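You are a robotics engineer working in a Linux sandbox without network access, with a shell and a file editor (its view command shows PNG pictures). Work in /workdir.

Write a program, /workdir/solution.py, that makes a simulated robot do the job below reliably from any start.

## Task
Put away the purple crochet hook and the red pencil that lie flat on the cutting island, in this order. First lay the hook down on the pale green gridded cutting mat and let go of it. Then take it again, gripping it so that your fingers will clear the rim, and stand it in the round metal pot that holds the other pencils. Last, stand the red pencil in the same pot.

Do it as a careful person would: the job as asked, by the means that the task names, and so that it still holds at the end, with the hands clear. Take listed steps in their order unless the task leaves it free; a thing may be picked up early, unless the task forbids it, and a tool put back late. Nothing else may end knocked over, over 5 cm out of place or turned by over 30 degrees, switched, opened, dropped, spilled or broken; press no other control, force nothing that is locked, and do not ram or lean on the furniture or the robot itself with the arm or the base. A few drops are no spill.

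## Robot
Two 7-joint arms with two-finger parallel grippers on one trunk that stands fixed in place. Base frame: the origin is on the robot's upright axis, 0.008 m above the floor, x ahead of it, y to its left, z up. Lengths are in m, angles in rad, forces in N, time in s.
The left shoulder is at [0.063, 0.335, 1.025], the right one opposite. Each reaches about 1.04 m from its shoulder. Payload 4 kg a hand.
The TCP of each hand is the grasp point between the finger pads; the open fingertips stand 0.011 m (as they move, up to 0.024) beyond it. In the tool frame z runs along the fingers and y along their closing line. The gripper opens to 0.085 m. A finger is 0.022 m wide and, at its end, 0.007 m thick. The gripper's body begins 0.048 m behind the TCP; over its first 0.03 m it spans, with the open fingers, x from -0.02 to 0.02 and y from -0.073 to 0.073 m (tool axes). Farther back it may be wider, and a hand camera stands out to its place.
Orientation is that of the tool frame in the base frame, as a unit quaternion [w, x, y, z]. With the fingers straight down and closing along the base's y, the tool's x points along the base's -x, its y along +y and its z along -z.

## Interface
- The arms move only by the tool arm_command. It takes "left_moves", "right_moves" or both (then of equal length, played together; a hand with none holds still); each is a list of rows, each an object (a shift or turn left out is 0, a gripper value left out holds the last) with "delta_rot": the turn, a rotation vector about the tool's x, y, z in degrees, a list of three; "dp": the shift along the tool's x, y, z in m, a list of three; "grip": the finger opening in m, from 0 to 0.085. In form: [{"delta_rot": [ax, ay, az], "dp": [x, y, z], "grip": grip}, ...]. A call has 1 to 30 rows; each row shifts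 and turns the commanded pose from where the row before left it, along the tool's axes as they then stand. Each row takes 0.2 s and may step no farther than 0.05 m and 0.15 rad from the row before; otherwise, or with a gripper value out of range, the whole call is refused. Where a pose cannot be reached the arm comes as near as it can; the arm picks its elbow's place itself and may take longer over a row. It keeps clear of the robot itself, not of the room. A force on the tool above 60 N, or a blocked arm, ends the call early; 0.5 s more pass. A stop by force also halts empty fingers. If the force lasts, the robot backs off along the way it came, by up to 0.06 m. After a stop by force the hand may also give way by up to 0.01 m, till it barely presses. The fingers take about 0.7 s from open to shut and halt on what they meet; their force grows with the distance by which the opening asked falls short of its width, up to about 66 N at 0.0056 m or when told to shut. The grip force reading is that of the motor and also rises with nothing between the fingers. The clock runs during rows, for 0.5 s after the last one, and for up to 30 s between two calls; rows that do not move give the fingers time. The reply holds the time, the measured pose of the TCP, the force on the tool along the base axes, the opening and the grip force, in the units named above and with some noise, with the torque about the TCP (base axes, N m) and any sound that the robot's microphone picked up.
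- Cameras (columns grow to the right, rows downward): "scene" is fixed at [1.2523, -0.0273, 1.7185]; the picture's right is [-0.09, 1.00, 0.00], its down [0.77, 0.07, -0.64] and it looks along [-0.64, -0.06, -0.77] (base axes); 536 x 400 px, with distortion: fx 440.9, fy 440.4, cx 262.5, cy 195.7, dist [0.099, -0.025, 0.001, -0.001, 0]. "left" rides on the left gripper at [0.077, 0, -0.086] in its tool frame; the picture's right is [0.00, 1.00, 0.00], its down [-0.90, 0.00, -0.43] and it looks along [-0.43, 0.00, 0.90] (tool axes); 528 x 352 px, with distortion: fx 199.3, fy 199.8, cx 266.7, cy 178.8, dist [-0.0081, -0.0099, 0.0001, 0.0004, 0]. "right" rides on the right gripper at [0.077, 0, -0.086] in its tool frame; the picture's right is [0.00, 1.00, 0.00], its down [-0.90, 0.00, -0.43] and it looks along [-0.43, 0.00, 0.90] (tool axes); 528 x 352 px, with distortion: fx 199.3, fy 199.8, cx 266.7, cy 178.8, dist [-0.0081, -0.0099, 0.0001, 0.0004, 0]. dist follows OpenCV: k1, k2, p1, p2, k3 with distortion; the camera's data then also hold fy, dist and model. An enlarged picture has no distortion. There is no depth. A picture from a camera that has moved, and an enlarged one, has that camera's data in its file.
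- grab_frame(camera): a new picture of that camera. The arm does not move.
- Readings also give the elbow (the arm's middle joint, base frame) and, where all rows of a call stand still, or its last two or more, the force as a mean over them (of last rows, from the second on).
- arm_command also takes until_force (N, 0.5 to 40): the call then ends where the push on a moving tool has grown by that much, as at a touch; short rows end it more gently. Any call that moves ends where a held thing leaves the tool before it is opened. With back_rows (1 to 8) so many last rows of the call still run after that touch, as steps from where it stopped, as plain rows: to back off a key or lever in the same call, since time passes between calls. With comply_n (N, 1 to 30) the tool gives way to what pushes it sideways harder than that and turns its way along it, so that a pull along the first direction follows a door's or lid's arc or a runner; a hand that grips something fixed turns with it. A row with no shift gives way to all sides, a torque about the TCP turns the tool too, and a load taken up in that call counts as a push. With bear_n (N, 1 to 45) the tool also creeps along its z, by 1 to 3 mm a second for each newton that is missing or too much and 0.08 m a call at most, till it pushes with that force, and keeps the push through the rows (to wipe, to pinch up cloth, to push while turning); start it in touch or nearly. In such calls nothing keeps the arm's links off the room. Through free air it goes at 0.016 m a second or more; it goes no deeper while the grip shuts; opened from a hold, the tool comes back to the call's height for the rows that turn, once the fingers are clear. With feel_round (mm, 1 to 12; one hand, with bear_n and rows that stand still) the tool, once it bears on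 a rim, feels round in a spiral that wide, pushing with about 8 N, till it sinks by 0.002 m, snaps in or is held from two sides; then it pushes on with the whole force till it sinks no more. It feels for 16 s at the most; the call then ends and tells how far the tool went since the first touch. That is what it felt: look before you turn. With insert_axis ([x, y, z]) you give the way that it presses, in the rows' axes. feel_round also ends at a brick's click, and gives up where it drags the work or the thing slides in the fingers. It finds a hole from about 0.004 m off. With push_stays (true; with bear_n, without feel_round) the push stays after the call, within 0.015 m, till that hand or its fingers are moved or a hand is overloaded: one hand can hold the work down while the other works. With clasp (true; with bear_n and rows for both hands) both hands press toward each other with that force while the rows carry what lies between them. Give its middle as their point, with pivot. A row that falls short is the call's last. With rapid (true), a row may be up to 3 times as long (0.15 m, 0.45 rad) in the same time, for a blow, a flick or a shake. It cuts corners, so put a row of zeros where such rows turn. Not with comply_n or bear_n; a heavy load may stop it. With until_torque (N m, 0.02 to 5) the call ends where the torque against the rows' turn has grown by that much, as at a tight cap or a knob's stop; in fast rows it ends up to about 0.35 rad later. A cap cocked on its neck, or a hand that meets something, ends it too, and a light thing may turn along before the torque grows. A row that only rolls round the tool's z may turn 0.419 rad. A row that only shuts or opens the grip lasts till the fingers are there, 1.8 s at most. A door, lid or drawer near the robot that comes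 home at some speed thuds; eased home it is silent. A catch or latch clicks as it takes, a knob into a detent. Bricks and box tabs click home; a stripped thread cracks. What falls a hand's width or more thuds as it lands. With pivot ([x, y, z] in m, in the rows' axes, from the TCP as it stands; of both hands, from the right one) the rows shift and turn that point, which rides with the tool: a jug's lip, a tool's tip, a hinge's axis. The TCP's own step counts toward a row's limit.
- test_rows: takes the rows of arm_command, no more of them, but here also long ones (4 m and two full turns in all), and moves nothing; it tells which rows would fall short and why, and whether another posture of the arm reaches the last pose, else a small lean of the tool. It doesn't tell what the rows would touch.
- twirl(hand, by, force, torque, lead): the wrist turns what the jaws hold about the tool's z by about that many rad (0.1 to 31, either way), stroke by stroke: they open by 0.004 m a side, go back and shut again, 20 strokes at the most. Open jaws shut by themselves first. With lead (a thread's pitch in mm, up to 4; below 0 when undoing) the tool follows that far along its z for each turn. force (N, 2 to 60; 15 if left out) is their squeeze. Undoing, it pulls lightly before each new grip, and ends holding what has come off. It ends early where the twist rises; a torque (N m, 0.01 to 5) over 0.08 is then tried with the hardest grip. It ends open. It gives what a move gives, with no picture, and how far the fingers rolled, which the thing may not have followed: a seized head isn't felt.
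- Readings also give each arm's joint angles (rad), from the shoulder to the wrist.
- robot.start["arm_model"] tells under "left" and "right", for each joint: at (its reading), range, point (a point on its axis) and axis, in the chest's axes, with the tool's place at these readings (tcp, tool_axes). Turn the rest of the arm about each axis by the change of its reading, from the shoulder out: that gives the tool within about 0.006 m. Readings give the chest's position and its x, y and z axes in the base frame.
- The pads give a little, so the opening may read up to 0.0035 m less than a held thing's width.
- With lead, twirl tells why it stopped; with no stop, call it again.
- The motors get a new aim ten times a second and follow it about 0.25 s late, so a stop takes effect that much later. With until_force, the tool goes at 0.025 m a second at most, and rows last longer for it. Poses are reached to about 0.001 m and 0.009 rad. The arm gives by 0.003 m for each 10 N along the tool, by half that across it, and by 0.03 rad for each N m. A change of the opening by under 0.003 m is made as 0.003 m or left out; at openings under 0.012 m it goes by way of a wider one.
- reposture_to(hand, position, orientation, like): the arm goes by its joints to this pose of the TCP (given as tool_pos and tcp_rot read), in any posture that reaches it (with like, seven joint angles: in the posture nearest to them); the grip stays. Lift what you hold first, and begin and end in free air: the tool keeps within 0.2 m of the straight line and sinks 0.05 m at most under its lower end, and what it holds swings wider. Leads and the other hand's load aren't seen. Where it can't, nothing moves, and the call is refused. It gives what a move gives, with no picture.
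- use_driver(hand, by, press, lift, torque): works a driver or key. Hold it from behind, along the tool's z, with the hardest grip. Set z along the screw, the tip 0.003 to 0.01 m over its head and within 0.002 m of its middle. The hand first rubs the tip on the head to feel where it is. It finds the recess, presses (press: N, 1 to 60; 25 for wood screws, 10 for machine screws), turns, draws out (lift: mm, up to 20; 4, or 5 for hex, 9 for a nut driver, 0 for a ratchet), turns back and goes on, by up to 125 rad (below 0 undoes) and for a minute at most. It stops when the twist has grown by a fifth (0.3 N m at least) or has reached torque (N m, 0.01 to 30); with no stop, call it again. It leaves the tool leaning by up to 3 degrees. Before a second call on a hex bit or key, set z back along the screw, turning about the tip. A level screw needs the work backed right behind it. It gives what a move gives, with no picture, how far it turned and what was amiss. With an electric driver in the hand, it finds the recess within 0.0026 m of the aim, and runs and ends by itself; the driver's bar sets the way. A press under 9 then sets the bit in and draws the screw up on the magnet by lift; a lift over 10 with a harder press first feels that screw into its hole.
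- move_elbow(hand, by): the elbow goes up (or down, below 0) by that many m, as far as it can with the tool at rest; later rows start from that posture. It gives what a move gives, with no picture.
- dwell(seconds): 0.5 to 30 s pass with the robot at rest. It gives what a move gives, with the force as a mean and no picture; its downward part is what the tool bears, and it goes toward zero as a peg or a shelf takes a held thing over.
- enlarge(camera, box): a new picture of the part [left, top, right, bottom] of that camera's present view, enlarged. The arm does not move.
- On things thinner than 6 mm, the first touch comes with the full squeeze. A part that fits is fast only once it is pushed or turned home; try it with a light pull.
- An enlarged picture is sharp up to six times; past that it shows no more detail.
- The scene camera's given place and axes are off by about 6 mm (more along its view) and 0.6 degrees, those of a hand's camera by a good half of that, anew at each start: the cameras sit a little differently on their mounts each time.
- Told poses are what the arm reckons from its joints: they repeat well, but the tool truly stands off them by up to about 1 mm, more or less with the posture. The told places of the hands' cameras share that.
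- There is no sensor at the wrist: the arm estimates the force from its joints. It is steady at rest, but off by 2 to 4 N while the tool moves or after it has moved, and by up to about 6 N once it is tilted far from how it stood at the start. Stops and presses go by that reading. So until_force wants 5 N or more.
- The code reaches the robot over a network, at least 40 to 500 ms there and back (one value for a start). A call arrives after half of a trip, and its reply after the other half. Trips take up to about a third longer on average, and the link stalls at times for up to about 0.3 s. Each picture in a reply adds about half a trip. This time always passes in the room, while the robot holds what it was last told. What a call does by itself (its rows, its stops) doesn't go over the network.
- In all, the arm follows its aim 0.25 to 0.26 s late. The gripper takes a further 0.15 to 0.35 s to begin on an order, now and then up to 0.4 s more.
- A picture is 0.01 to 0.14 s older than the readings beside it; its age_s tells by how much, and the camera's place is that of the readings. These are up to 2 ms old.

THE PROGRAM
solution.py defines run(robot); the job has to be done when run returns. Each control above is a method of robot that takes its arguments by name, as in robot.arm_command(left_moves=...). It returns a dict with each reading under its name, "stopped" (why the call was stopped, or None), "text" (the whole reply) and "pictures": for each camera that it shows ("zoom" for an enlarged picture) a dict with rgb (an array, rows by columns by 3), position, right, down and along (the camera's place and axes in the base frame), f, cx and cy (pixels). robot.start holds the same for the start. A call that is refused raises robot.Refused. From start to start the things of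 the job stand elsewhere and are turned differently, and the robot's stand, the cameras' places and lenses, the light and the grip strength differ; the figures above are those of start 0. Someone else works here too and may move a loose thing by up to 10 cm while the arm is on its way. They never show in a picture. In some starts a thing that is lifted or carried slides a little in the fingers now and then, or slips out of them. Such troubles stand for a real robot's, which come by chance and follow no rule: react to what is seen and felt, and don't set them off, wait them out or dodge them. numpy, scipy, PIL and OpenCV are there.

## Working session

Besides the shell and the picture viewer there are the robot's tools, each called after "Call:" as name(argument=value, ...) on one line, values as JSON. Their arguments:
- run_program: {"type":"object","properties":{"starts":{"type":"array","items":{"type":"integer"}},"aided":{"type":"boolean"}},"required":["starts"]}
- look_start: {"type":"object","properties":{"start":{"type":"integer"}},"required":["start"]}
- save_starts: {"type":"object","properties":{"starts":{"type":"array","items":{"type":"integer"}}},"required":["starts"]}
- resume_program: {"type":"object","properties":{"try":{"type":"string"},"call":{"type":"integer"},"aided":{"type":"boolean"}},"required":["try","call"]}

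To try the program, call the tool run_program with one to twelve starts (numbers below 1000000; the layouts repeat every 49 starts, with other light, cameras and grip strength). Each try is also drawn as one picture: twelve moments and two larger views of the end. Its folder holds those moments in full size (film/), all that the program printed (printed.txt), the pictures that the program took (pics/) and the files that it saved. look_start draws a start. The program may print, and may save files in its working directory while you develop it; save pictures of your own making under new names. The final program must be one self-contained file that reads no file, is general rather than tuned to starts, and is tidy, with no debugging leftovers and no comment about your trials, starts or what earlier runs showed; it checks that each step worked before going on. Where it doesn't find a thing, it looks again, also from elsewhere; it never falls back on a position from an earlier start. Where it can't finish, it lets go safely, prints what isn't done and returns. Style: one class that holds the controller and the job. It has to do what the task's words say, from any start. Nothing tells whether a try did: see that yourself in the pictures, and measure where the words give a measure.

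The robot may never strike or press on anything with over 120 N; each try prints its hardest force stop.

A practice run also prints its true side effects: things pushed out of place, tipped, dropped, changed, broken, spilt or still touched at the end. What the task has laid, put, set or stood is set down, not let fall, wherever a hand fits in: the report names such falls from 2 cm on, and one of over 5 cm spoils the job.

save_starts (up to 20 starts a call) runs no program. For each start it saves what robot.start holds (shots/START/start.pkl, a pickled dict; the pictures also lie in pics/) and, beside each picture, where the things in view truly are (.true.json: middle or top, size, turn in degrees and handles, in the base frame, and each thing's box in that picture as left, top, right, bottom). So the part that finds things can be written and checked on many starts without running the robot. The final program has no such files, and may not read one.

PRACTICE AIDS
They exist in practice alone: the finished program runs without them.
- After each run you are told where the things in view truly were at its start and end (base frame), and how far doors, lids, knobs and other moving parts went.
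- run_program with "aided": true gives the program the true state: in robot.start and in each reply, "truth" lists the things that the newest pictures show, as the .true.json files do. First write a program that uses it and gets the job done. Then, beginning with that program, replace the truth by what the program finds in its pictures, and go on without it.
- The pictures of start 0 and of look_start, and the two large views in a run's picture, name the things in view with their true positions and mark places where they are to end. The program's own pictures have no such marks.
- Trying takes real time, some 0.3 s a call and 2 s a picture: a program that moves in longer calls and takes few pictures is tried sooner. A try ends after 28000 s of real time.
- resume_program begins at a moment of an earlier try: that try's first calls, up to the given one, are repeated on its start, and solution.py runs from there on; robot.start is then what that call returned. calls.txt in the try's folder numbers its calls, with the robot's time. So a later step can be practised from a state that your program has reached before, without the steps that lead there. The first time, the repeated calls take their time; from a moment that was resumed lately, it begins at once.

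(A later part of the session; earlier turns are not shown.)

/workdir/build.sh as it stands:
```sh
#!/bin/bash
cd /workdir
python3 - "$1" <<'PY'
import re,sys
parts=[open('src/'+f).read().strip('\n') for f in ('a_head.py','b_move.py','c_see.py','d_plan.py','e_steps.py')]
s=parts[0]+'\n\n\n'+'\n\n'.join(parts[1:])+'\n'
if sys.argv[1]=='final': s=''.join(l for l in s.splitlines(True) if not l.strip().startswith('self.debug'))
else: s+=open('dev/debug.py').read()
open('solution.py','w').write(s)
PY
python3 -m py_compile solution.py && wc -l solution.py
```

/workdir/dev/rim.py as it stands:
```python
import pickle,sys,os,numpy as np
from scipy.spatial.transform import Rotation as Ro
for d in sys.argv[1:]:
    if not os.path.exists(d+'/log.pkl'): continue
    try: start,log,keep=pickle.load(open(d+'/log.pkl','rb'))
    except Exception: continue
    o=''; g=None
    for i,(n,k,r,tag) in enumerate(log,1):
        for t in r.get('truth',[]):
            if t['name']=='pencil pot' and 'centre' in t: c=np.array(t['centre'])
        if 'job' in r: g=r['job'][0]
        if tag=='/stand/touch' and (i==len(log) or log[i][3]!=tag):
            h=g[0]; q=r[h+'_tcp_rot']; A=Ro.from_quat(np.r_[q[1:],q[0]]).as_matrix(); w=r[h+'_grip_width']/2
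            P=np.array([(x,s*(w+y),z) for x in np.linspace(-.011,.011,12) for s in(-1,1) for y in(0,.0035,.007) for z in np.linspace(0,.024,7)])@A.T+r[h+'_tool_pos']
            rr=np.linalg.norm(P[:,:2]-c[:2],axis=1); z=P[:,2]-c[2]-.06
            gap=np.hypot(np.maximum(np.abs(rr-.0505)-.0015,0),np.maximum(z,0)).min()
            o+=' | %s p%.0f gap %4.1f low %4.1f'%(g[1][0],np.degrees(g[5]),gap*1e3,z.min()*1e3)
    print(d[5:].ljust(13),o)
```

Call:
run_program(starts=[217,152,149,77,158,63], aided=true)

```text
start 217: the program ran to its end; ended at 342 s after 163 calls; force stops 0; side effects: none; picture: runs/055_start217/film.png
truly, at the start (base frame, m): crochet hook middle [0.646, -0.008, 0.937], turned -143.0 degrees; cutting mat top [0.879, 0.084, 0.934], turned -85.0 degrees; pencil middle [0.513, -0.078, 0.936], turned -83.0 degrees; pencil middle [0.441, -0.063, 1.022], turned -85.0 degrees; pencil middle [0.463, -0.06, 1.018], turned -85.0 degrees; pencil middle [0.409, -0.022, 1.019], turned -85.0 degrees; pencil middle [0.485, -0.015, 1.023], turned -85.0 degrees; pencil middle [0.463, 0.009, 1.027], turned -84.0 degrees; pencil pot middle [0.448, -0.027, 0.992], turned -85.0 degrees; pencil middle [0.427, 0.004, 1.016], turned -85.0 degrees; pin box middle [0.583, -0.175, 0.944], turned -85.0 degrees; thread catcher middle [0.34, -0.159, 0.803], turned -85.0 degrees; pattern portfolio middle [0.504, 0.29, 0.976], turned -82.0 degrees; pattern portfolio middle [0.505, 0.282, 0.968], turned -70.0 degrees; pattern portfolio middle [0.502, 0.283, 0.957], turned -81.0 degrees; pattern portfolio middle [0.508, 0.273, 0.938], turned -78.0 degrees
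truly, at the end (base frame, m): crochet hook middle [0.443, -0.034, 0.999], turned -13.0 degrees; cutting mat top [0.879, 0.084, 0.934], turned -85.0 degrees; pencil middle [0.465, -0.018, 1.004], turned -157.0 degrees; pattern portfolio middle [0.504, 0.29, 0.976], turned -82.0 degrees; pattern portfolio middle [0.505, 0.282, 0.968], turned -70.0 degrees; pattern portfolio middle [0.502, 0.283, 0.957], turned -81.0 degrees; pattern portfolio middle [0.513, 0.289, 0.947], turned -70.0 degrees; pattern portfolio middle [0.508, 0.273, 0.938], turned -78.0 degrees; pencil middle [0.441, -0.064, 1.022], turned -84.0 degrees
truly, parts that move: near island drawer slides from 0 (shut) to 312 (open) mm: 0 at the start, 0 to 0 on the way, 0 at the end

start 152: the program ran to its end; ended at 377 s after 198 calls; force stops 0; side effects: none; picture: runs/055_start152/film.png
truly, at the start (base frame, m): crochet hook middle [0.607, 0.002, 0.944], turned 70.0 degrees; cutting mat top [0.906, 0.0, 0.941], turned -95.0 degrees; pencil middle [0.516, -0.092, 0.942], turned -93.0 degrees; pencil middle [0.448, -0.065, 1.029], turned -95.0 degrees; pencil middle [0.47, -0.066, 1.025], turned -96.0 degrees; pencil middle [0.424, -0.018, 1.026], turned -95.0 degrees; pencil middle [0.5, -0.025, 1.03], turned -95.0 degrees; pencil pot middle [0.461, -0.03, 0.999], turned -95.0 degrees; pencil middle [0.447, 0.004, 1.022], turned -95.0 degrees; pencil middle [0.483, 0.002, 1.034], turned -95.0 degrees; pin box middle [0.566, -0.201, 0.951], turned -95.0 degrees; thread catcher middle [0.331, -0.141, 0.81], turned -95.0 degrees; pattern portfolio middle [0.575, 0.271, 0.983], turned -93.0 degrees; pattern portfolio middle [0.574, 0.262, 0.975], turned -81.0 degrees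; pattern portfolio middle [0.572, 0.264, 0.964], turned -91.0 degrees; pattern portfolio middle [0.576, 0.253, 0.945], turned -88.0 degrees
truly, at the end (base frame, m): crochet hook middle [0.485, -0.05, 1.014], turned 50.0 degrees; cutting mat top [0.906, 0.0, 0.941], turned -95.0 degrees; pencil pot top [0.461, -0.03, 0.943], turned -95.0 degrees; pencil middle [0.443, -0.033, 1.014], turned -50.0 degrees; pattern portfolio middle [0.575, 0.271, 0.983], turned -93.0 degrees; pattern portfolio middle [0.574, 0.262, 0.975], turned -81.0 degrees; pattern portfolio middle [0.572, 0.264, 0.964], turned -91.0 degrees; pattern portfolio middle [0.583, 0.268, 0.954], turned -80.0 degrees; pattern portfolio middle [0.576, 0.253, 0.945], turned -88.0 degrees; pencil middle [0.448, -0.065, 1.029], turned -96.0 degrees
truly, parts that move: near island drawer slides from 0 (shut) to 312 (open) mm: 0 at the start, 0 to 0 on the way, 0 at the end

start 149: the program ran to its end; ended at 320 s after 157 calls; force stops 0; side effects: none; picture: runs/055_start149/film.png
truly, at the start (base frame, m): crochet hook middle [0.775, -0.017, 0.937], turned 178.0 degrees; cutting mat top [0.774, -0.314, 0.935], turned 176.0 degrees; pencil pot top [0.731, 0.129, 0.936], turned 176.0 degrees; pencil middle [0.671, 0.073, 0.936], turned 178.0 degrees; thread tangle middle [0.548, -0.16, 0.939], turned -121.0 degrees; pin box middle [0.564, 0.019, 0.944], turned 176.0 degrees; marking chalk middle [0.638, -0.248, 0.939], turned -164.0 degrees; thread tangle middle [0.537, -0.42, 0.939], turned -119.0 degrees; thimble middle [0.615, -0.364, 0.946], turned 176.0 degrees; pencil middle [0.695, 0.12, 1.019], turned 176.0 degrees; pencil middle [0.696, 0.142, 1.022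], turned 176.0 degrees; thread catcher middle [0.617, 0.256, 0.803], turned 176.0 degrees; pencil middle [0.737, 0.091, 1.024], turned 176.0 degrees; pencil middle [0.742, 0.167, 1.02], turned 176.0 degrees; pencil pot middle [0.731, 0.129, 0.992], turned 176.0 degrees; pencil middle [0.764, 0.109, 1.027], turned 177.0 degrees
truly, at the end (base frame, m): crochet hook middle [0.712, 0.104, 1.008], turned -39.0 degrees; cutting mat top [0.774, -0.314, 0.935], turned 176.0 degrees; pencil pot top [0.731, 0.129, 0.936], turned 176.0 degrees; pencil middle [0.742, 0.099, 1.014], turned 32.0 degrees; thread tangle middle [0.537, -0.42, 0.939], turned -119.0 degrees; thimble middle [0.615, -0.364, 0.946], turned 176.0 degrees
truly, parts that move: near island drawer slides from 0 (shut) to 312 (open) mm: 0 at the start, 0 to 0 on the way, 0 at the end

start 77: the program ran to its end; ended at 422 s after 182 calls; force stops 0; side effects: none; picture: runs/055_start77/film.png
truly, at the start (base frame, m): crochet hook middle [0.699, -0.003, 0.937], turned 126.0 degrees; cutting mat top [0.797, -0.225, 0.934], turned -177.0 degrees; pencil middle [0.648, 0.146, 0.936], turned -175.0 degrees; pin box middle [0.548, 0.08, 0.944], turned -177.0 degrees; thread tangle middle [0.554, -0.1, 0.939], turned -114.0 degrees; pencil middle [0.667, 0.196, 1.018], turned -177.0 degrees; pencil middle [0.664, 0.217, 1.022], turned -177.0 degrees; thread catcher middle [0.572, 0.322, 0.803], turned -177.0 degrees; pencil middle [0.712, 0.172, 1.023], turned -177.0 degrees; marking chalk middle [0.655, -0.176, 0.939], turned -157.0 degrees; pencil middle [0.707, 0.248, 1.019], turned -177.0 degrees; pencil pot middle [0.701, 0.21, 0.992], turned -177.0 degrees; thread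 tangle middle [0.575, -0.359, 0.939], turned -112.0 degrees; pencil middle [0.736, 0.193, 1.027], turned -176.0 degrees; thimble middle [0.646, -0.295, 0.945], turned -177.0 degrees; pencil middle [0.733, 0.229, 1.015], turned -177.0 degrees
truly, at the end (base frame, m): crochet hook middle [0.684, 0.189, 1.008], turned -35.0 degrees; cutting mat top [0.797, -0.226, 0.934], turned -177.0 degrees; pencil pot top [0.701, 0.21, 0.936], turned -177.0 degrees; pencil middle [0.684, 0.239, 1.015], turned 50.0 degrees; thread tangle middle [0.575, -0.359, 0.939], turned -112.0 degrees
truly, parts that move: near island drawer slides from 0 (shut) to 312 (open) mm: 0 at the start, 0 to 0 on the way, 0 at the end

start 158: the program ran to its end; ended at 300 s after 160 calls; force stops 0; side effects: none; picture: runs/055_start158/film.png
truly, at the start (base frame, m): crochet hook middle [0.72, -0.149, 0.932], turned 4.0 degrees; cutting mat top [0.927, 0.029, 0.929], turned -88.0 degrees; pencil middle [0.544, -0.12, 0.93], turned -92.0 degrees; pencil middle [0.47, -0.027, 1.01], turned -93.0 degrees; pencil middle [0.507, -0.028, 1.022], turned -93.0 degrees; pencil middle [0.449, -0.051, 1.014], turned -93.0 degrees; pencil middle [0.525, -0.055, 1.018], turned -93.0 degrees; pencil pot middle [0.486, -0.061, 0.986], turned -93.0 degrees; pencil middle [0.475, -0.096, 1.016], turned -93.0 degrees; pencil middle [0.496, -0.097, 1.013], turned -94.0 degrees; pattern portfolio middle [0.587, 0.236, 0.962], turned -78.0 degrees; pattern portfolio middle [0.587, 0.245, 0.97], turned -90.0 degrees; pattern portfolio middle [0.584, 0.237, 0.951], turned -89.0 degrees; pattern portfolio middle [0.589, 0.227, 0.932], turned -86.0 degrees; pattern portfolio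 middle [0.596, 0.242, 0.941], turned -78.0 degrees; thread catcher middle [0.361, -0.177, 0.797], turned -93.0 degrees
truly, at the end (base frame, m): crochet hook middle [0.459, -0.076, 1.002], turned -54.0 degrees; cutting mat top [0.927, 0.029, 0.929], turned -88.0 degrees; pencil pot top [0.486, -0.061, 0.93], turned -93.0 degrees; pencil middle [0.519, -0.073, 1.009], turned -150.0 degrees; pattern portfolio middle [0.587, 0.245, 0.97], turned -90.0 degrees; pencil middle [0.475, -0.096, 1.016], turned -93.0 degrees; pattern portfolio middle [0.587, 0.236, 0.962], turned -78.0 degrees; pattern portfolio middle [0.584, 0.237, 0.951], turned -89.0 degrees; pencil middle [0.496, -0.096, 1.013], turned -93.0 degrees; thread catcher middle [0.361, -0.177, 0.797], turned -93.0 degrees
truly, parts that move: near island drawer slides from 0 (shut) to 312 (open) mm: 0 at the start, 0 to 0 on the way, 0 at the end

start 63: the program ran to its end; ended at 358 s after 153 calls; force stops 0; side effects: none; picture: runs/055_start63/film.png
truly, at the start (base frame, m): crochet hook middle [0.713, 0.079, 0.942], turned -86.0 degrees; cutting mat top [0.779, -0.207, 0.939], turned -176.0 degrees; pencil middle [0.629, 0.164, 0.941], turned -176.0 degrees; thread tangle middle [0.536, -0.083, 0.944], turned -114.0 degrees; pin box middle [0.529, 0.097, 0.949], turned -176.0 degrees; pencil middle [0.669, 0.227, 1.032], turned 9.0 degrees; thread catcher middle [0.551, 0.338, 0.808], turned -176.0 degrees; marking chalk middle [0.637, -0.159, 0.944], turned -156.0 degrees; pencil middle [0.676, 0.191, 1.02], turned 9.0 degrees; pencil middle [0.691, 0.25, 1.028], turned 9.0 degrees; pencil middle [0.704, 0.175, 1.024], turned 9.0 degrees; thread tangle middle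 [0.558, -0.342, 0.944], turned -112.0 degrees; thimble middle [0.629, -0.277, 0.95], turned -176.0 degrees; pencil pot middle [0.706, 0.214, 0.997], turned 9.0 degrees; pencil middle [0.739, 0.231, 1.023], turned 8.0 degrees; pencil middle [0.743, 0.21, 1.027], turned 9.0 degrees
truly, at the end (base frame, m): crochet hook middle [0.704, 0.209, 1.002], turned -144.0 degrees; cutting mat top [0.779, -0.207, 0.939], turned -176.0 degrees; pencil pot top [0.706, 0.214, 0.941], turned 9.0 degrees; pencil middle [0.722, 0.232, 1.015], turned -5.0 degrees; thread tangle middle [0.558, -0.342, 0.944], turned -112.0 degrees; thread catcher middle [0.551, 0.338, 0.808], turned -176.0 degrees
truly, parts that move: near island drawer slides from 0 (shut) to 312 (open) mm: 0 at the start, 0 to 0 on the way, 0 at the end
```

```bash
cd /workdir && R=$(ls -d runs/*_start63 | tail -1 | cut -c6-8); echo $R; python3 dev/skid4.py runs/${R}_*; python3 dev/skid3.py runs/${R}_*; python3 dev/rim.py runs/${R}_*; python3 dev/potmove.py runs/${R}_* | cut -c1-200; ./build.sh final; grep -c debug solution.py; awk 'length>120' solution.py; cp solution.py final_v3.py
```

```text
055
055_start149   foot   5 side  10 lean  10/ 9 drop  1 potaz  101 rel  157  r 32 tilt 17 -> 17 after  30 
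055_start152   foot  13 side   1 lean  13/13 drop -1 potaz  -64 rel  -29  r 29 tilt 19 -> 30 after  32 <<<
055_start158   foot  14 side   1 lean  12/12 drop  0 potaz   60 rel   27  r 34 tilt 14 -> 15 after  29 
055_start217   foot  17 side -28 lean   7/ 7 drop  1 potaz  114 rel   88  r 39 tilt  9 -> 34 after  34 <<<
055_start63    foot  12 side   5 lean  11/12 drop  7 potaz   32 rel  -58  r 33 tilt 14 -> 25 after  34 <<<
055_start77    foot  15 side  -3 lean  12/13 drop  0 potaz  -58 rel  -15  r 34 tilt 13 -> 13 after  38 
foot   8 055_start77    side  -5 lean  13 drop  2 potaz   62 rel    5 span 145 
foot   9 055_start149   side  -2 lean  13 drop  2 potaz   65 rel   30 span 143 
foot   9 055_start63    side  -0 lean   9 drop -0 potaz  -41 rel -163 span 123 <<<
foot   9 055_start152   side  -3 lean  14 drop  3 potaz   68 rel   32 span 143 
foot  11 055_start217   side  -4 lean  14 drop  2 potaz  -59 rel  -33 span 144 
foot  11 055_start158   side  -5 lean  10 drop  2 potaz  -47 rel   -0 span 144 
055_start149   | h p60 gap  3.2 low  2.6 | p p60 gap 23.2 low  9.9
055_start152   | h p60 gap  4.2 low  3.1 | p p60 gap  5.4 low  3.5
055_start158   | h p60 gap  5.3 low  5.3 | p p60 gap  5.0 low  3.1
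055_start217   | h p60 gap  5.4 low  4.3 | p p60 gap 10.2 low  7.9
055_start63    | h p50 gap 18.5 low  3.1 | p p40 gap  5.8 low  5.8
055_start77    | h p60 gap  4.7 low  4.7 | p p60 gap  7.4 low  5.2
runs/055_start149 140 /stand pen [-2.  0. -1.]
runs/055_start152 
runs/055_start158 
runs/055_start217 144 /stand pen [-2.  0.  1.] | 146 /stand pen [-32.   6. -12.] | 146 /stand pen [-27. -22. -14.] | 146 /stand pen [ 24. -10. -13.]
runs/055_start63 
runs/055_start77 
1376 solution.py
0
```

```bash
cd /workdir && ls && ls runs | tail -20 && diff final_v2.py final_v3.py; cmp solution.py final_v3.py; wc final_v2.py
```

```text
__pycache__
build.sh
dbg.txt
dev
final_v1.py
final_v2.py
final_v3.py
pics
runs
shots
solution.py
src
src_old
src_v10
src_v11
src_v12
src_v2
src_v3
src_v4
src_v5
src_v6
src_v7
src_v8
src_v9
start0
view
048_start221
048_start222
048_start225
048_start256
048_start365
049_start217
050_start217
051_start217
052_start217
053_start112
053_start217
053_start225
053_start365
054_start217
055_start149
055_start152
055_start158
055_start217
055_start63
055_start77
1266,1267d1265
<             self.grip(hand, self.opening(hand) + PLAY / 2)
<             self.lose(name, self.pot)
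1268a1267
>             self.leave_on_rim(path)
1270a1270,1281
> 
>     def sidestep(self, grasp, pose):
>         """The shift along the closing line that centres the fingers on a rod that has tipped onto the rim."""
>         pinch, left = pose[:3] + tool_axes(pose[3:]) @ grasp.point - self.pot, way(pose[3] + np.pi / 2)
>         return np.r_[np.clip(dot(POT_RADIUS * way(bearing(pinch)) - pinch, left), -0.006, 0.006) * left, 0, 0, 0]
> 
>     def leave_on_rim(self, path):
>         """Let go of the rod in the pot, then step aside and rise slowly, so that no finger drags it along."""
>         hand, aside = self.held.hand, self.sidestep(self.held, path[-1])
>         self.grip(hand, self.opening(hand) + PLAY / 2)
>         self.lose(self.held.name, self.pot)
>         self.follow({hand: aside + [self.pose(hand), path[path[:, 2] > path[-1, 2] + 0.03][-1]]}, 0.002)
 1365  9010 76417 final_v2.py
```

```bash
cd /workdir && sed -n 1,420p final_v2.py
```

```text
"""Put away a crochet hook and a red pencil.

The hand cameras survey the island. The hook is laid on the bare cutting mat and
let go. It is taken again near its tip with the hand leaning far over, swung
upright, and set down butt first in a gap between the pencils in the pot, with
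the fingers above the rim. The red pencil follows it into the pot. A rod that
lies so that its tip can't be taken is first laid down another way round.
"""
from collections import namedtuple
from contextlib import suppress
from itertools import product

import cv2
import numpy as np
from scipy import ndimage
from scipy.spatial import cKDTree
from scipy.spatial.transform import Rotation

# A rod's length, the length, width and height of its coloured body from the butt on, the width
# of the neck beyond that, and how far from the butt it can be gripped.
Rod = namedtuple("Rod", "length body width height neck reaches")
# A grasp: the hand, the rod, the pinched point in the tool frame, its distance from the butt,
# the turn of the camera's side from the rod's way (0 or pi), and the hand's lean along the rod.
Grasp = namedtuple("Grasp", "hand name point reach turn pitch")
# A picture in log colour, the pixels that the own gripper doesn't hide, and the camera matrix.
View = namedtuple("View", "image valid matrix")

RODS = {"hook": Rod(0.146, 0.090, 0.012, 0.011, 0.006, (0.014, 0.03, 0.05, 0.072, 0.135)),
        "pencil": Rod(0.160, 0.145, 0.009, 0.008, 0.006, (0.014, 0.04, 0.075, 0.11, 0.141))}
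POT_RADIUS, POT_HEIGHT, POT_FLOOR, PENCIL_FEET, PENCIL_TOPS = 0.052, 0.120, 0.004, 0.0245, 0.195
MAT_THICKNESS, RIM_MARGIN, PENCIL_LEAN, WORST_SAG = 0.003, 0.007, 0.15, 0.5

HANDS = {"left": 1, "right": -1}
UP = np.array([0.0, 0.0, 1.0])
CAMERA = np.array([0.077, 0.0, -0.086])
UPPER_ARM, FOREARM, WRIST = 0.421, 0.314, 0.309
USUAL_POSTURE = [0.0, 0.0, 0.0, 1.3, 0.0, 1.3, 0.0]
ELBOW_SWIVELS = np.radians([0, -50, 45, 90])[:, None]
FINGERTIP, HALF_FINGER, WIDE_OPEN = 0.024, 0.011, 0.085
EYE_HEIGHT, LONGEST_SPAN = 1.34, 0.729
HOVER, PLAY, PAD_LIFT = 0.035, 0.016, 0.001
STEP_COST, WORST_COST, MOST_STEPS, MOST_TROUBLES = 7.0, 400.0, 60, 18

# The map of the work area in front of the robot.
MAP_CORNER, MAP_SHAPE, CELL = np.array([0.2, -0.7]), (260, 350), 0.004


class Trouble(Exception):
    """A step did not work out. Its weight is how much of the job's patience that uses up."""

    def __init__(self, reason, weight=1):
        super().__init__(reason)
        self.weight = weight


def way(heading):
    """The level unit vectors of headings."""
    return np.stack([np.cos(heading), np.sin(heading), np.zeros_like(heading, float)], -1)


def bearing(vector):
    return np.arctan2(vector[..., 1], vector[..., 0])


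def wrap(angle):
    return (angle + np.pi) % (2 * np.pi) - np.pi


def norm(vector):
    return np.linalg.norm(vector, axis=-1)


def dot(a, b):
    return np.sum(a * b, -1)


def excess(value, start, scale):
    """A cost that sets in where value passes start and is 1 one scale farther on."""
    return np.maximum((value - start) / scale, 0) ** 2


def middle(values):
    """The median along the first axis of the values that are known."""
    return np.ma.median(np.ma.masked_invalid(values), axis=0).filled(np.nan)


def tool_axes(angles):
    """Tool axes, as columns, for heading, pitch and roll. The camera's side faces the heading,
    the fingers swing that way by pitch from straight down, and the hand leans left by roll."""
    heading, pitch, roll = angles[..., 0], angles[..., 1:2], angles[..., 2:]
    ahead, top = way(heading), np.cos(roll) * UP + np.sin(roll) * way(heading + np.pi / 2)
    x, z = np.cos(pitch) * ahead + np.sin(pitch) * top, np.sin(pitch) * ahead - np.cos(pitch) * top
    return np.stack([x, np.cross(z, x), z], -1)


def tool_pose(tcp, axes):
    """Poses: the place of the TCP followed by heading, pitch and roll."""
    heading = bearing(axes[..., 1]) + np.pi / 2
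    pitch = np.arctan2(dot(axes[..., 2], way(heading)), dot(axes[..., 0], way(heading)))
    return np.concatenate([tcp, np.stack([heading, pitch, np.arcsin(axes[..., 2, 1])], -1)], -1)


def camera_pose(eye, heading, pitch):
    """The pose that puts a hand's camera at a place."""
    angles = np.array([heading, pitch, 0.0])
    return np.r_[eye - tool_axes(angles) @ CAMERA, angles]


def raised(poses, height):
    return poses + np.array([0, 0, height, 0, 0, 0])


def tipping(heading, angle):
    """Rotation matrices that tip what is upright by an angle toward a heading."""
    turns = np.asarray(angle)[..., None] * way(heading + np.pi / 2)
    return Rotation.from_rotvec(turns.reshape(-1, 3)).as_matrix().reshape(*turns.shape, 3)


def rod_in_hand(grasp):
    """The butt and the direction of a held rod in the tool frame."""
    axis = np.cos(grasp.turn) * np.array([np.cos(grasp.pitch), 0, np.sin(grasp.pitch)])
    return grasp.point - grasp.reach * axis, axis


def thickness(grasp):
    rod = RODS[grasp.name]
    return rod.width if grasp.reach < rod.body else rod.neck


def along_rod(place, distances):
    """Points on a rod whose place is its butt followed by its heading and its slope."""
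    ahead = np.cos(place[4]) * way(place[3]) + np.sin(place[4]) * UP
    return place[:3] + np.asarray(distances)[..., None] * ahead


def swung(place, reach, angle):
    """The place of a rod that is turned level about a point so far from its butt."""
    turned = place + [0, 0, 0, angle, 0]
    return np.r_[place[:3] + along_rod(place, reach) - along_rod(turned, reach), turned[3:]]


def project(matrix, points):
    seen = points @ matrix[:, :3].T + matrix[:, 3]
    return seen[..., :2] / np.maximum(seen[..., 2:], 1e-6)


def sample(image, pixels):
    """The values of an image at a two-dimensional array of pixels; zero outside it."""
    pixels = np.clip(pixels, -9, 9999).astype(np.float32)
    return cv2.remap(image, pixels[..., 0], pixels[..., 1], cv2.INTER_LINEAR)


def disc(radius):
    return cv2.getStructuringElement(cv2.MORPH_ELLIPSE, (2 * radius + 1, 2 * radius + 1))


def hand_spheres(opening):
    """Spheres (x, y, z, radius) in the tool frame that fill out the gripper and the wrist."""
    back = np.sqrt(0.0572 ** 2 - (opening / 2 - 0.005) ** 2) - 0.0572
    pad, spheres = opening / 2, []
    joint, knuckle = np.array([pad + 0.026, back - 0.028]), np.array([0.054 + 0.1 * opening, 1.5 * back - 0.064])
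    for side, face in product((-1, 1), (-1, 1)):
        spheres += [(face * 0.007, side * (pad + 0.0035), back + 0.020, 0.0045),
                    (face * 0.005, side * (pad + 0.007), back + 0.010, 0.0075),
                    (face * 0.005, side * (pad + 0.007), back - 0.003, 0.0075),
                    (face * 0.006, side * joint[0], joint[1], 0.008)]
        spheres += [(face * 0.012, side * ((pad + 0.009) * (1 - t) + 0.013 * t),
                     (back - 0.019) * (1 - t) - 0.077 * t, 0.008) for t in (0, 0.3, 0.6)]
    for side in (-1, 1):
        spheres += [(0, side * y, z, 0.013) for y, z in ((joint + knuckle) / 2, knuckle, (0.04, -0.08))]
        spheres += [(0, side * 0.014, -0.088, 0.028), (0.06, side * 0.024, -0.16, 0.026)]
    spheres += [(0, 0, -0.11, 0.039), (0, 0, -0.135, 0.04), (-0.043, 0, -0.097, 0.019), (-0.043, 0, -0.116, 0.019),
                (0.084, 0, -0.10, 0.024), (0.055, 0, -0.112, 0.014), (0, 0, -WRIST, 0.058)]
    spheres += [(0, 0, z, 0.046) for z in (-0.165, -0.2, -0.235, -0.27)]
    return np.array(spheres)


def rod_spheres(grasp):
    """Spheres in the tool frame that fill out a held rod, from its butt to its tip."""
    (butt, axis), rod = rod_in_hand(grasp), RODS[grasp.name]
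    along = np.linspace(0.004, rod.length - 0.002, 20)
    return np.c_[butt + along[:, None] * axis, np.where(along < rod.body, rod.width, rod.neck) / 2]


class Job:
    """The controller and the job."""

    def __init__(self, robot):
        self.robot, self.reading, self.random = robot, robot.start, np.random.default_rng(0)
        chest, model = np.array(robot.start["chest position"]), robot.start["arm_model"]
        self.shoulders = {hand: chest + np.array(model[hand]["point"][0]) * [1, 1, 0] for hand in HANDS}
        self.mount = {hand: np.zeros(3) for hand in HANDS}
        self.top = self.relief = self.field = self.mat = self.bare = self.free = self.astray = None
        self.pot = self.glimpse = self.stems = self.taken = self.held = self.spots = self.outlook = None
        self.lying, self.last_seen, self.standing, self.missed, self.felt = {}, {}, set(), [], []
        self.pencils, self.awaits_mat, self.laid = [], {"hook"}, set()
        self.mapped = self.inspected = False

    # ------------------------------------------------------------------ moving

    def frame(self, hand, reading=None):
        """The place and the axes of a tool."""
        reading = reading or self.reading
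        turn = Rotation.from_quat(np.roll(reading[hand + "_tcp_rot"], -1))
        return np.array(reading[hand + "_tool_pos"]), turn.as_matrix()

    def pose(self, hand):
        return self.unwound(hand, tool_pose(*self.frame(hand)))

    def opening(self, hand):
        return self.reading[hand + "_grip_width"]

    def span(self, hand, poses):
        """From the shoulder to the wrist."""
        return poses[..., :3] - WRIST * tool_axes(poses[..., 3:])[..., 2] - self.shoulders[hand]

    def unwound(self, hand, poses):
        """The same poses, with headings within half a turn of the way the arm points."""
        outward, poses = bearing(self.span(hand, poses)), np.array(poses)
        poses[..., 3] = outward + wrap(poses[..., 3] - outward)
        return poses

    def within_reach(self, hand, poses):
        """The poses, drawn toward the shoulder where the arm is too short for them."""
        span, poses = self.span(hand, poses), np.array(poses)
        poses[..., :3] -= span * np.maximum(1 - LONGEST_SPAN / norm(span), 0)[..., None]
        return poses

    def rows(self, hand, poses, stride, swing):
        """The rows that lead a hand through poses, in steps of at most stride (m) and swing (rad)."""
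        corners = np.vstack([self.pose(hand), self.unwound(hand, poses)])
        moves = np.diff(corners, axis=0)
        sizes = np.maximum(norm(moves[:, :3]) / stride, np.abs(moves[:, 3:]).sum(1) / swing)
        marks = np.r_[0, np.cumsum(sizes + 1e-9)]
        at = np.linspace(0, marks[-1], int(marks[-1]) + 2)
        poses = np.stack([np.interp(at, marks, column) for column in corners.T], -1)
        axes = tool_axes(poses[:, 3:])
        back = axes[:-1].transpose(0, 2, 1)
        shifts = np.einsum("nij,nj->ni", back, np.diff(poses[:, :3], axis=0))
        turns = np.degrees(Rotation.from_matrix(back @ axes[1:]).as_rotvec())
        return [{"dp": shift.tolist(), "delta_rot": turn.tolist()} for shift, turn in zip(shifts, turns)]

    def follow(self, paths, stride=0.03, **options):
        """Lead hands through their poses together, as far as they reach. Returns what stopped them, or None."""
        rows = {hand: self.rows(hand, poses, stride, min(4 * stride, 0.13)) for hand, poses in paths.items()}
        count = max(map(len, rows.values()))
        for first in range(0, count, 30):
            moves = {hand + "_moves": (series + [{}] * count)[first:min(first + 30, count)]
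                     for hand, series in rows.items()}
            self.reading = self.robot.arm_command(**moves, **options)
            if self.reading["stopped"] or "out of reach" in self.reading["text"]:
                break
        return self.reading["stopped"]

    def can_follow(self, hand, poses, stride):
        """Whether an arm can go through poses from the posture that it is in."""
        rows = self.rows(hand, poses, stride, 6 * stride)[:30]
        return "every row is in reach" in self.robot.test_rows(**{hand + "_moves": rows})["text"]

    def go(self, hand, poses, stride=0.02, **options):
        """Lead a hand through poses and make sure that it is at the last."""
        goal = np.atleast_2d(poses)[-1]
        for _ in range(2):
            stopped = self.follow({hand: poses}, stride, **options)
            if stopped:
                raise Trouble(stopped)
            miss = self.pose(hand) - self.unwound(hand, goal)
            miss = max(norm(miss[:3]), 0.1 * norm(miss[3:]))
            if not 0.0012 < miss < 0.01:
                break
            poses = goal
        if miss > max(0.004, stride / 4):
            self.missed.append((hand, goal))
            raise Trouble(f"the {hand} arm fell short of its goal")

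    def travel(self, hand, goal, opening=None):
        """Take a hand to a pose by a clear route, with the other hand out of the way."""
        for other in set(HANDS) - {hand}:
            self.park(other)
        if not self.held:
            self.untangle(hand)
        if opening:
            self.grip(hand, opening)
        self.go_round(hand, goal)

    def untangle(self, hand):
        """Give an arm with a flipped wrist or a wound-up shoulder its usual posture again, high up."""
        joints = self.reading[hand + "_joint angles"]
        if joints[5] < 0 or abs(joints[0]) > 1.25 + max(joints[1], 0):
            with suppress(Trouble, self.robot.Refused):
                self.go_round(hand, np.array([0.5, 0.42 * HANDS[hand], EYE_HEIGHT + 0.03, 0, 0.9, 0]))
                self.reading = self.robot.reposture_to(hand=hand, position=self.reading[hand + "_tool_pos"],
                                                       orientation=self.reading[hand + "_tcp_rot"], like=USUAL_POSTURE)

    def park(self, hand):
        rest = camera_pose(np.array([0.38, 0.42 * HANDS[hand], EYE_HEIGHT + 0.02]), 0, 0.2)
        if norm(self.pose(hand) - rest) > 0.03:
            self.go_round(hand, rest)

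    def go_round(self, hand, goal):
        for boldness in (1, 1.5, 2):
            route = self.plan_route(hand, goal, boldness)
            if self.can_follow(hand, route, 0.06):
                return self.go(hand, route, 0.03)
        self.missed.append((hand, goal))
        raise Trouble(f"the {hand} arm has no way to its goal")

    def grip(self, hand, opening):
        if abs(opening - self.opening(hand)) > 0.002:
            self.reading = self.robot.arm_command(**{hand + "_moves": [{"grip": float(opening)}]})

    def touch(self, hand, height, beyond):
        """Lower a hand gently to a height or somewhat beyond. Returns whether it met something.
        The force reading is rough, so a stop that comes early is put to the test once more."""
        goal = raised(self.pose(hand), height - beyond - self.pose(hand)[2])
        for _ in range(2):
            stopped = self.follow({hand: goal}, 0.0015, until_force=6)
            if stopped and "force" not in stopped:
                raise Trouble(stopped)
            if self.pose(hand)[2] < height + 0.004:
                break
        return bool(stopped) or self.pose(hand)[2] > goal[2] + 0.0025

    # ------------------------------------------------------------------ pictures

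    def snap(self, camera, box):
        """An enlarged picture, with the pose and the opening of the hand that took it."""
        picture = self.robot.enlarge(camera=camera, box=[int(v) for v in box])["pictures"]["zoom"]
        return picture, ((*self.frame(camera), self.opening(camera)) if camera in HANDS else None)

    def view(self, camera, picture, stance):
        """The View of a picture, with the camera's place corrected and the gripper masked out."""
        image = np.log(picture["rgb"].astype(np.float32) + 8)
        eye = np.array(picture["position"], float)
        if stance:
            eye += stance[1] @ self.mount[camera]
        lens = np.array([[picture["f"], 0, picture["cx"]], [0, picture["f"], picture["cy"]], [0, 0, 1]])
        turn = lens @ np.array([picture["right"], picture["down"], picture["along"]])
        matrix = np.c_[turn, -turn @ eye]
        valid = np.ones(image.shape[:2], np.float32)
        if stance:
            tcp, axes, opening = stance
            spheres = hand_spheres(opening)
            spheres = spheres[spheres[:, 2] > -0.09]
            centres = tcp + spheres[:, :3] @ axes.T
            rays = (centres - eye) / norm(centres - eye)[:, None]
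            across = np.cross(rays, axes[:, 1])
            across /= norm(across)[:, None]
            arc = np.linspace(0, 2 * np.pi, 16, endpoint=False)[:, None, None]
            ring = (np.cos(arc) * across + np.sin(arc) * np.cross(rays, across)) * (spheres[:, 3:] + 0.0025)
            for outline in project(matrix, centres + ring).transpose(1, 0, 2):
                cv2.fillPoly(valid, [np.clip(outline, -9999, 9999).astype(np.int32)], 0)
        return View(image, valid, matrix)

    def look_at(self, camera, points):
        """A View of just as much of the camera's field as shows the points."""
        lens = self.robot.start["pictures"][camera]
        eye, turn = np.array(lens["position"]), np.array([lens["right"], lens["down"], lens["along"]])
        if camera in HANDS:
            tcp, axes = self.frame(camera)
            eye, turn = tcp + axes @ CAMERA, turn @ self.frame(camera, self.robot.start)[1] @ axes.T
        pixels = project(np.c_[turn, -turn @ eye], points) * lens["f"] + [lens["cx"], lens["cy"]]
        size = np.array(lens["rgb"].shape[1::-1])
        low = np.clip(pixels.min(0), 0, size - 60)
        high = np.clip(pixels.max(0), low + 60, size)
        return self.view(camera, *self.snap(camera, [*low, *high]))

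    @staticmethod
    def block(centre, half, bottom, top):
        """The corners of an upright square block."""
        return np.array([[centre[0] + x, centre[1] + y, z]
                         for x, y, z in product((-half, half), (-half, half), (bottom, top))])

    @staticmethod
    def level_grid(corner, shape, step, height):
        rows, columns = np.indices(shape)
        return np.dstack([corner[0] + rows * step, corner[1] + columns * step, np.full(shape, height)])

    @staticmethod
    def read(view, points):
        """The log colours that a view shows at a grid of points, and which of them it shows."""
        pixels = project(view.matrix, points)
        return sample(view.image, pixels), sample(view.valid, pixels) > 0.99

    @staticmethod
    def tint(image):
        """Red over green and blue over green."""
        return image[..., ::2] - image[..., 1:2]

    def calibrate(self, hand, shots):
        """Find how a camera sits on its mount from the edges of the open finger pads."""
        tcp, axes, opening = shots[0][1]
        matrix = self.view(hand, *shots[0]).matrix
        inner, outer, tip = opening / 2, opening / 2 + 0.0066, 0.011
        edges = np.array([[(0.011, inner, tip), (0.011, outer, tip)], [(0.011, inner, tip), (-0.011, inner, tip)],
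                          [(-0.011, inner, tip), (-0.011, inner, -0.02)], [(0.011, inner, tip), (0.011, inner, -0.02)],
                          [(0.011, outer, tip), (0.011, outer, -0.02)]])
        edges = np.concatenate([edges, edges * [1, -1, 1]])
        steps = np.linspace(0.15, 0.85, 8)[:, None]
        points = (edges[:, :1] * (1 - steps) + edges[:, 1:] * steps).reshape(-1, 3)
        run = np.diff(project(matrix, tcp + edges @ axes.T), axis=1)[:, 0]
        normals = np.repeat(run[:, ::-1] * [1, -1] / norm(run)[:, None], len(steps), 0)
        greys = [np.log(picture["rgb"].mean(2).astype(np.float32) + 8) for picture, _ in shots]
        shift = np.zeros(3)
        for span, blur in ((0.008, 1.5), (0.0012, 0.8)):
            tried = shift + np.array(list(product(np.linspace(-span, span, 21), repeat=3)))
            pixels = project(matrix, tcp + (points - tried[:, None]) @ axes.T)
            score = 0
            for grey in greys:
                slope = np.dstack(np.gradient(cv2.GaussianBlur(grey, (0, 0), blur))[::-1])
                score = score + np.sqrt(np.abs(dot(sample(slope, pixels), normals))).mean(1)
            shift = tried[np.argmax(score)]
        self.mount[hand] = self.mount[hand] + shift

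    # ------------------------------------------------------------------ finding things

    @classmethod
    def stereo(cls, views, heights, shrink):
        """Points on the edges that the views agree on, found by sweeping a level plane."""
        def small(image):
```

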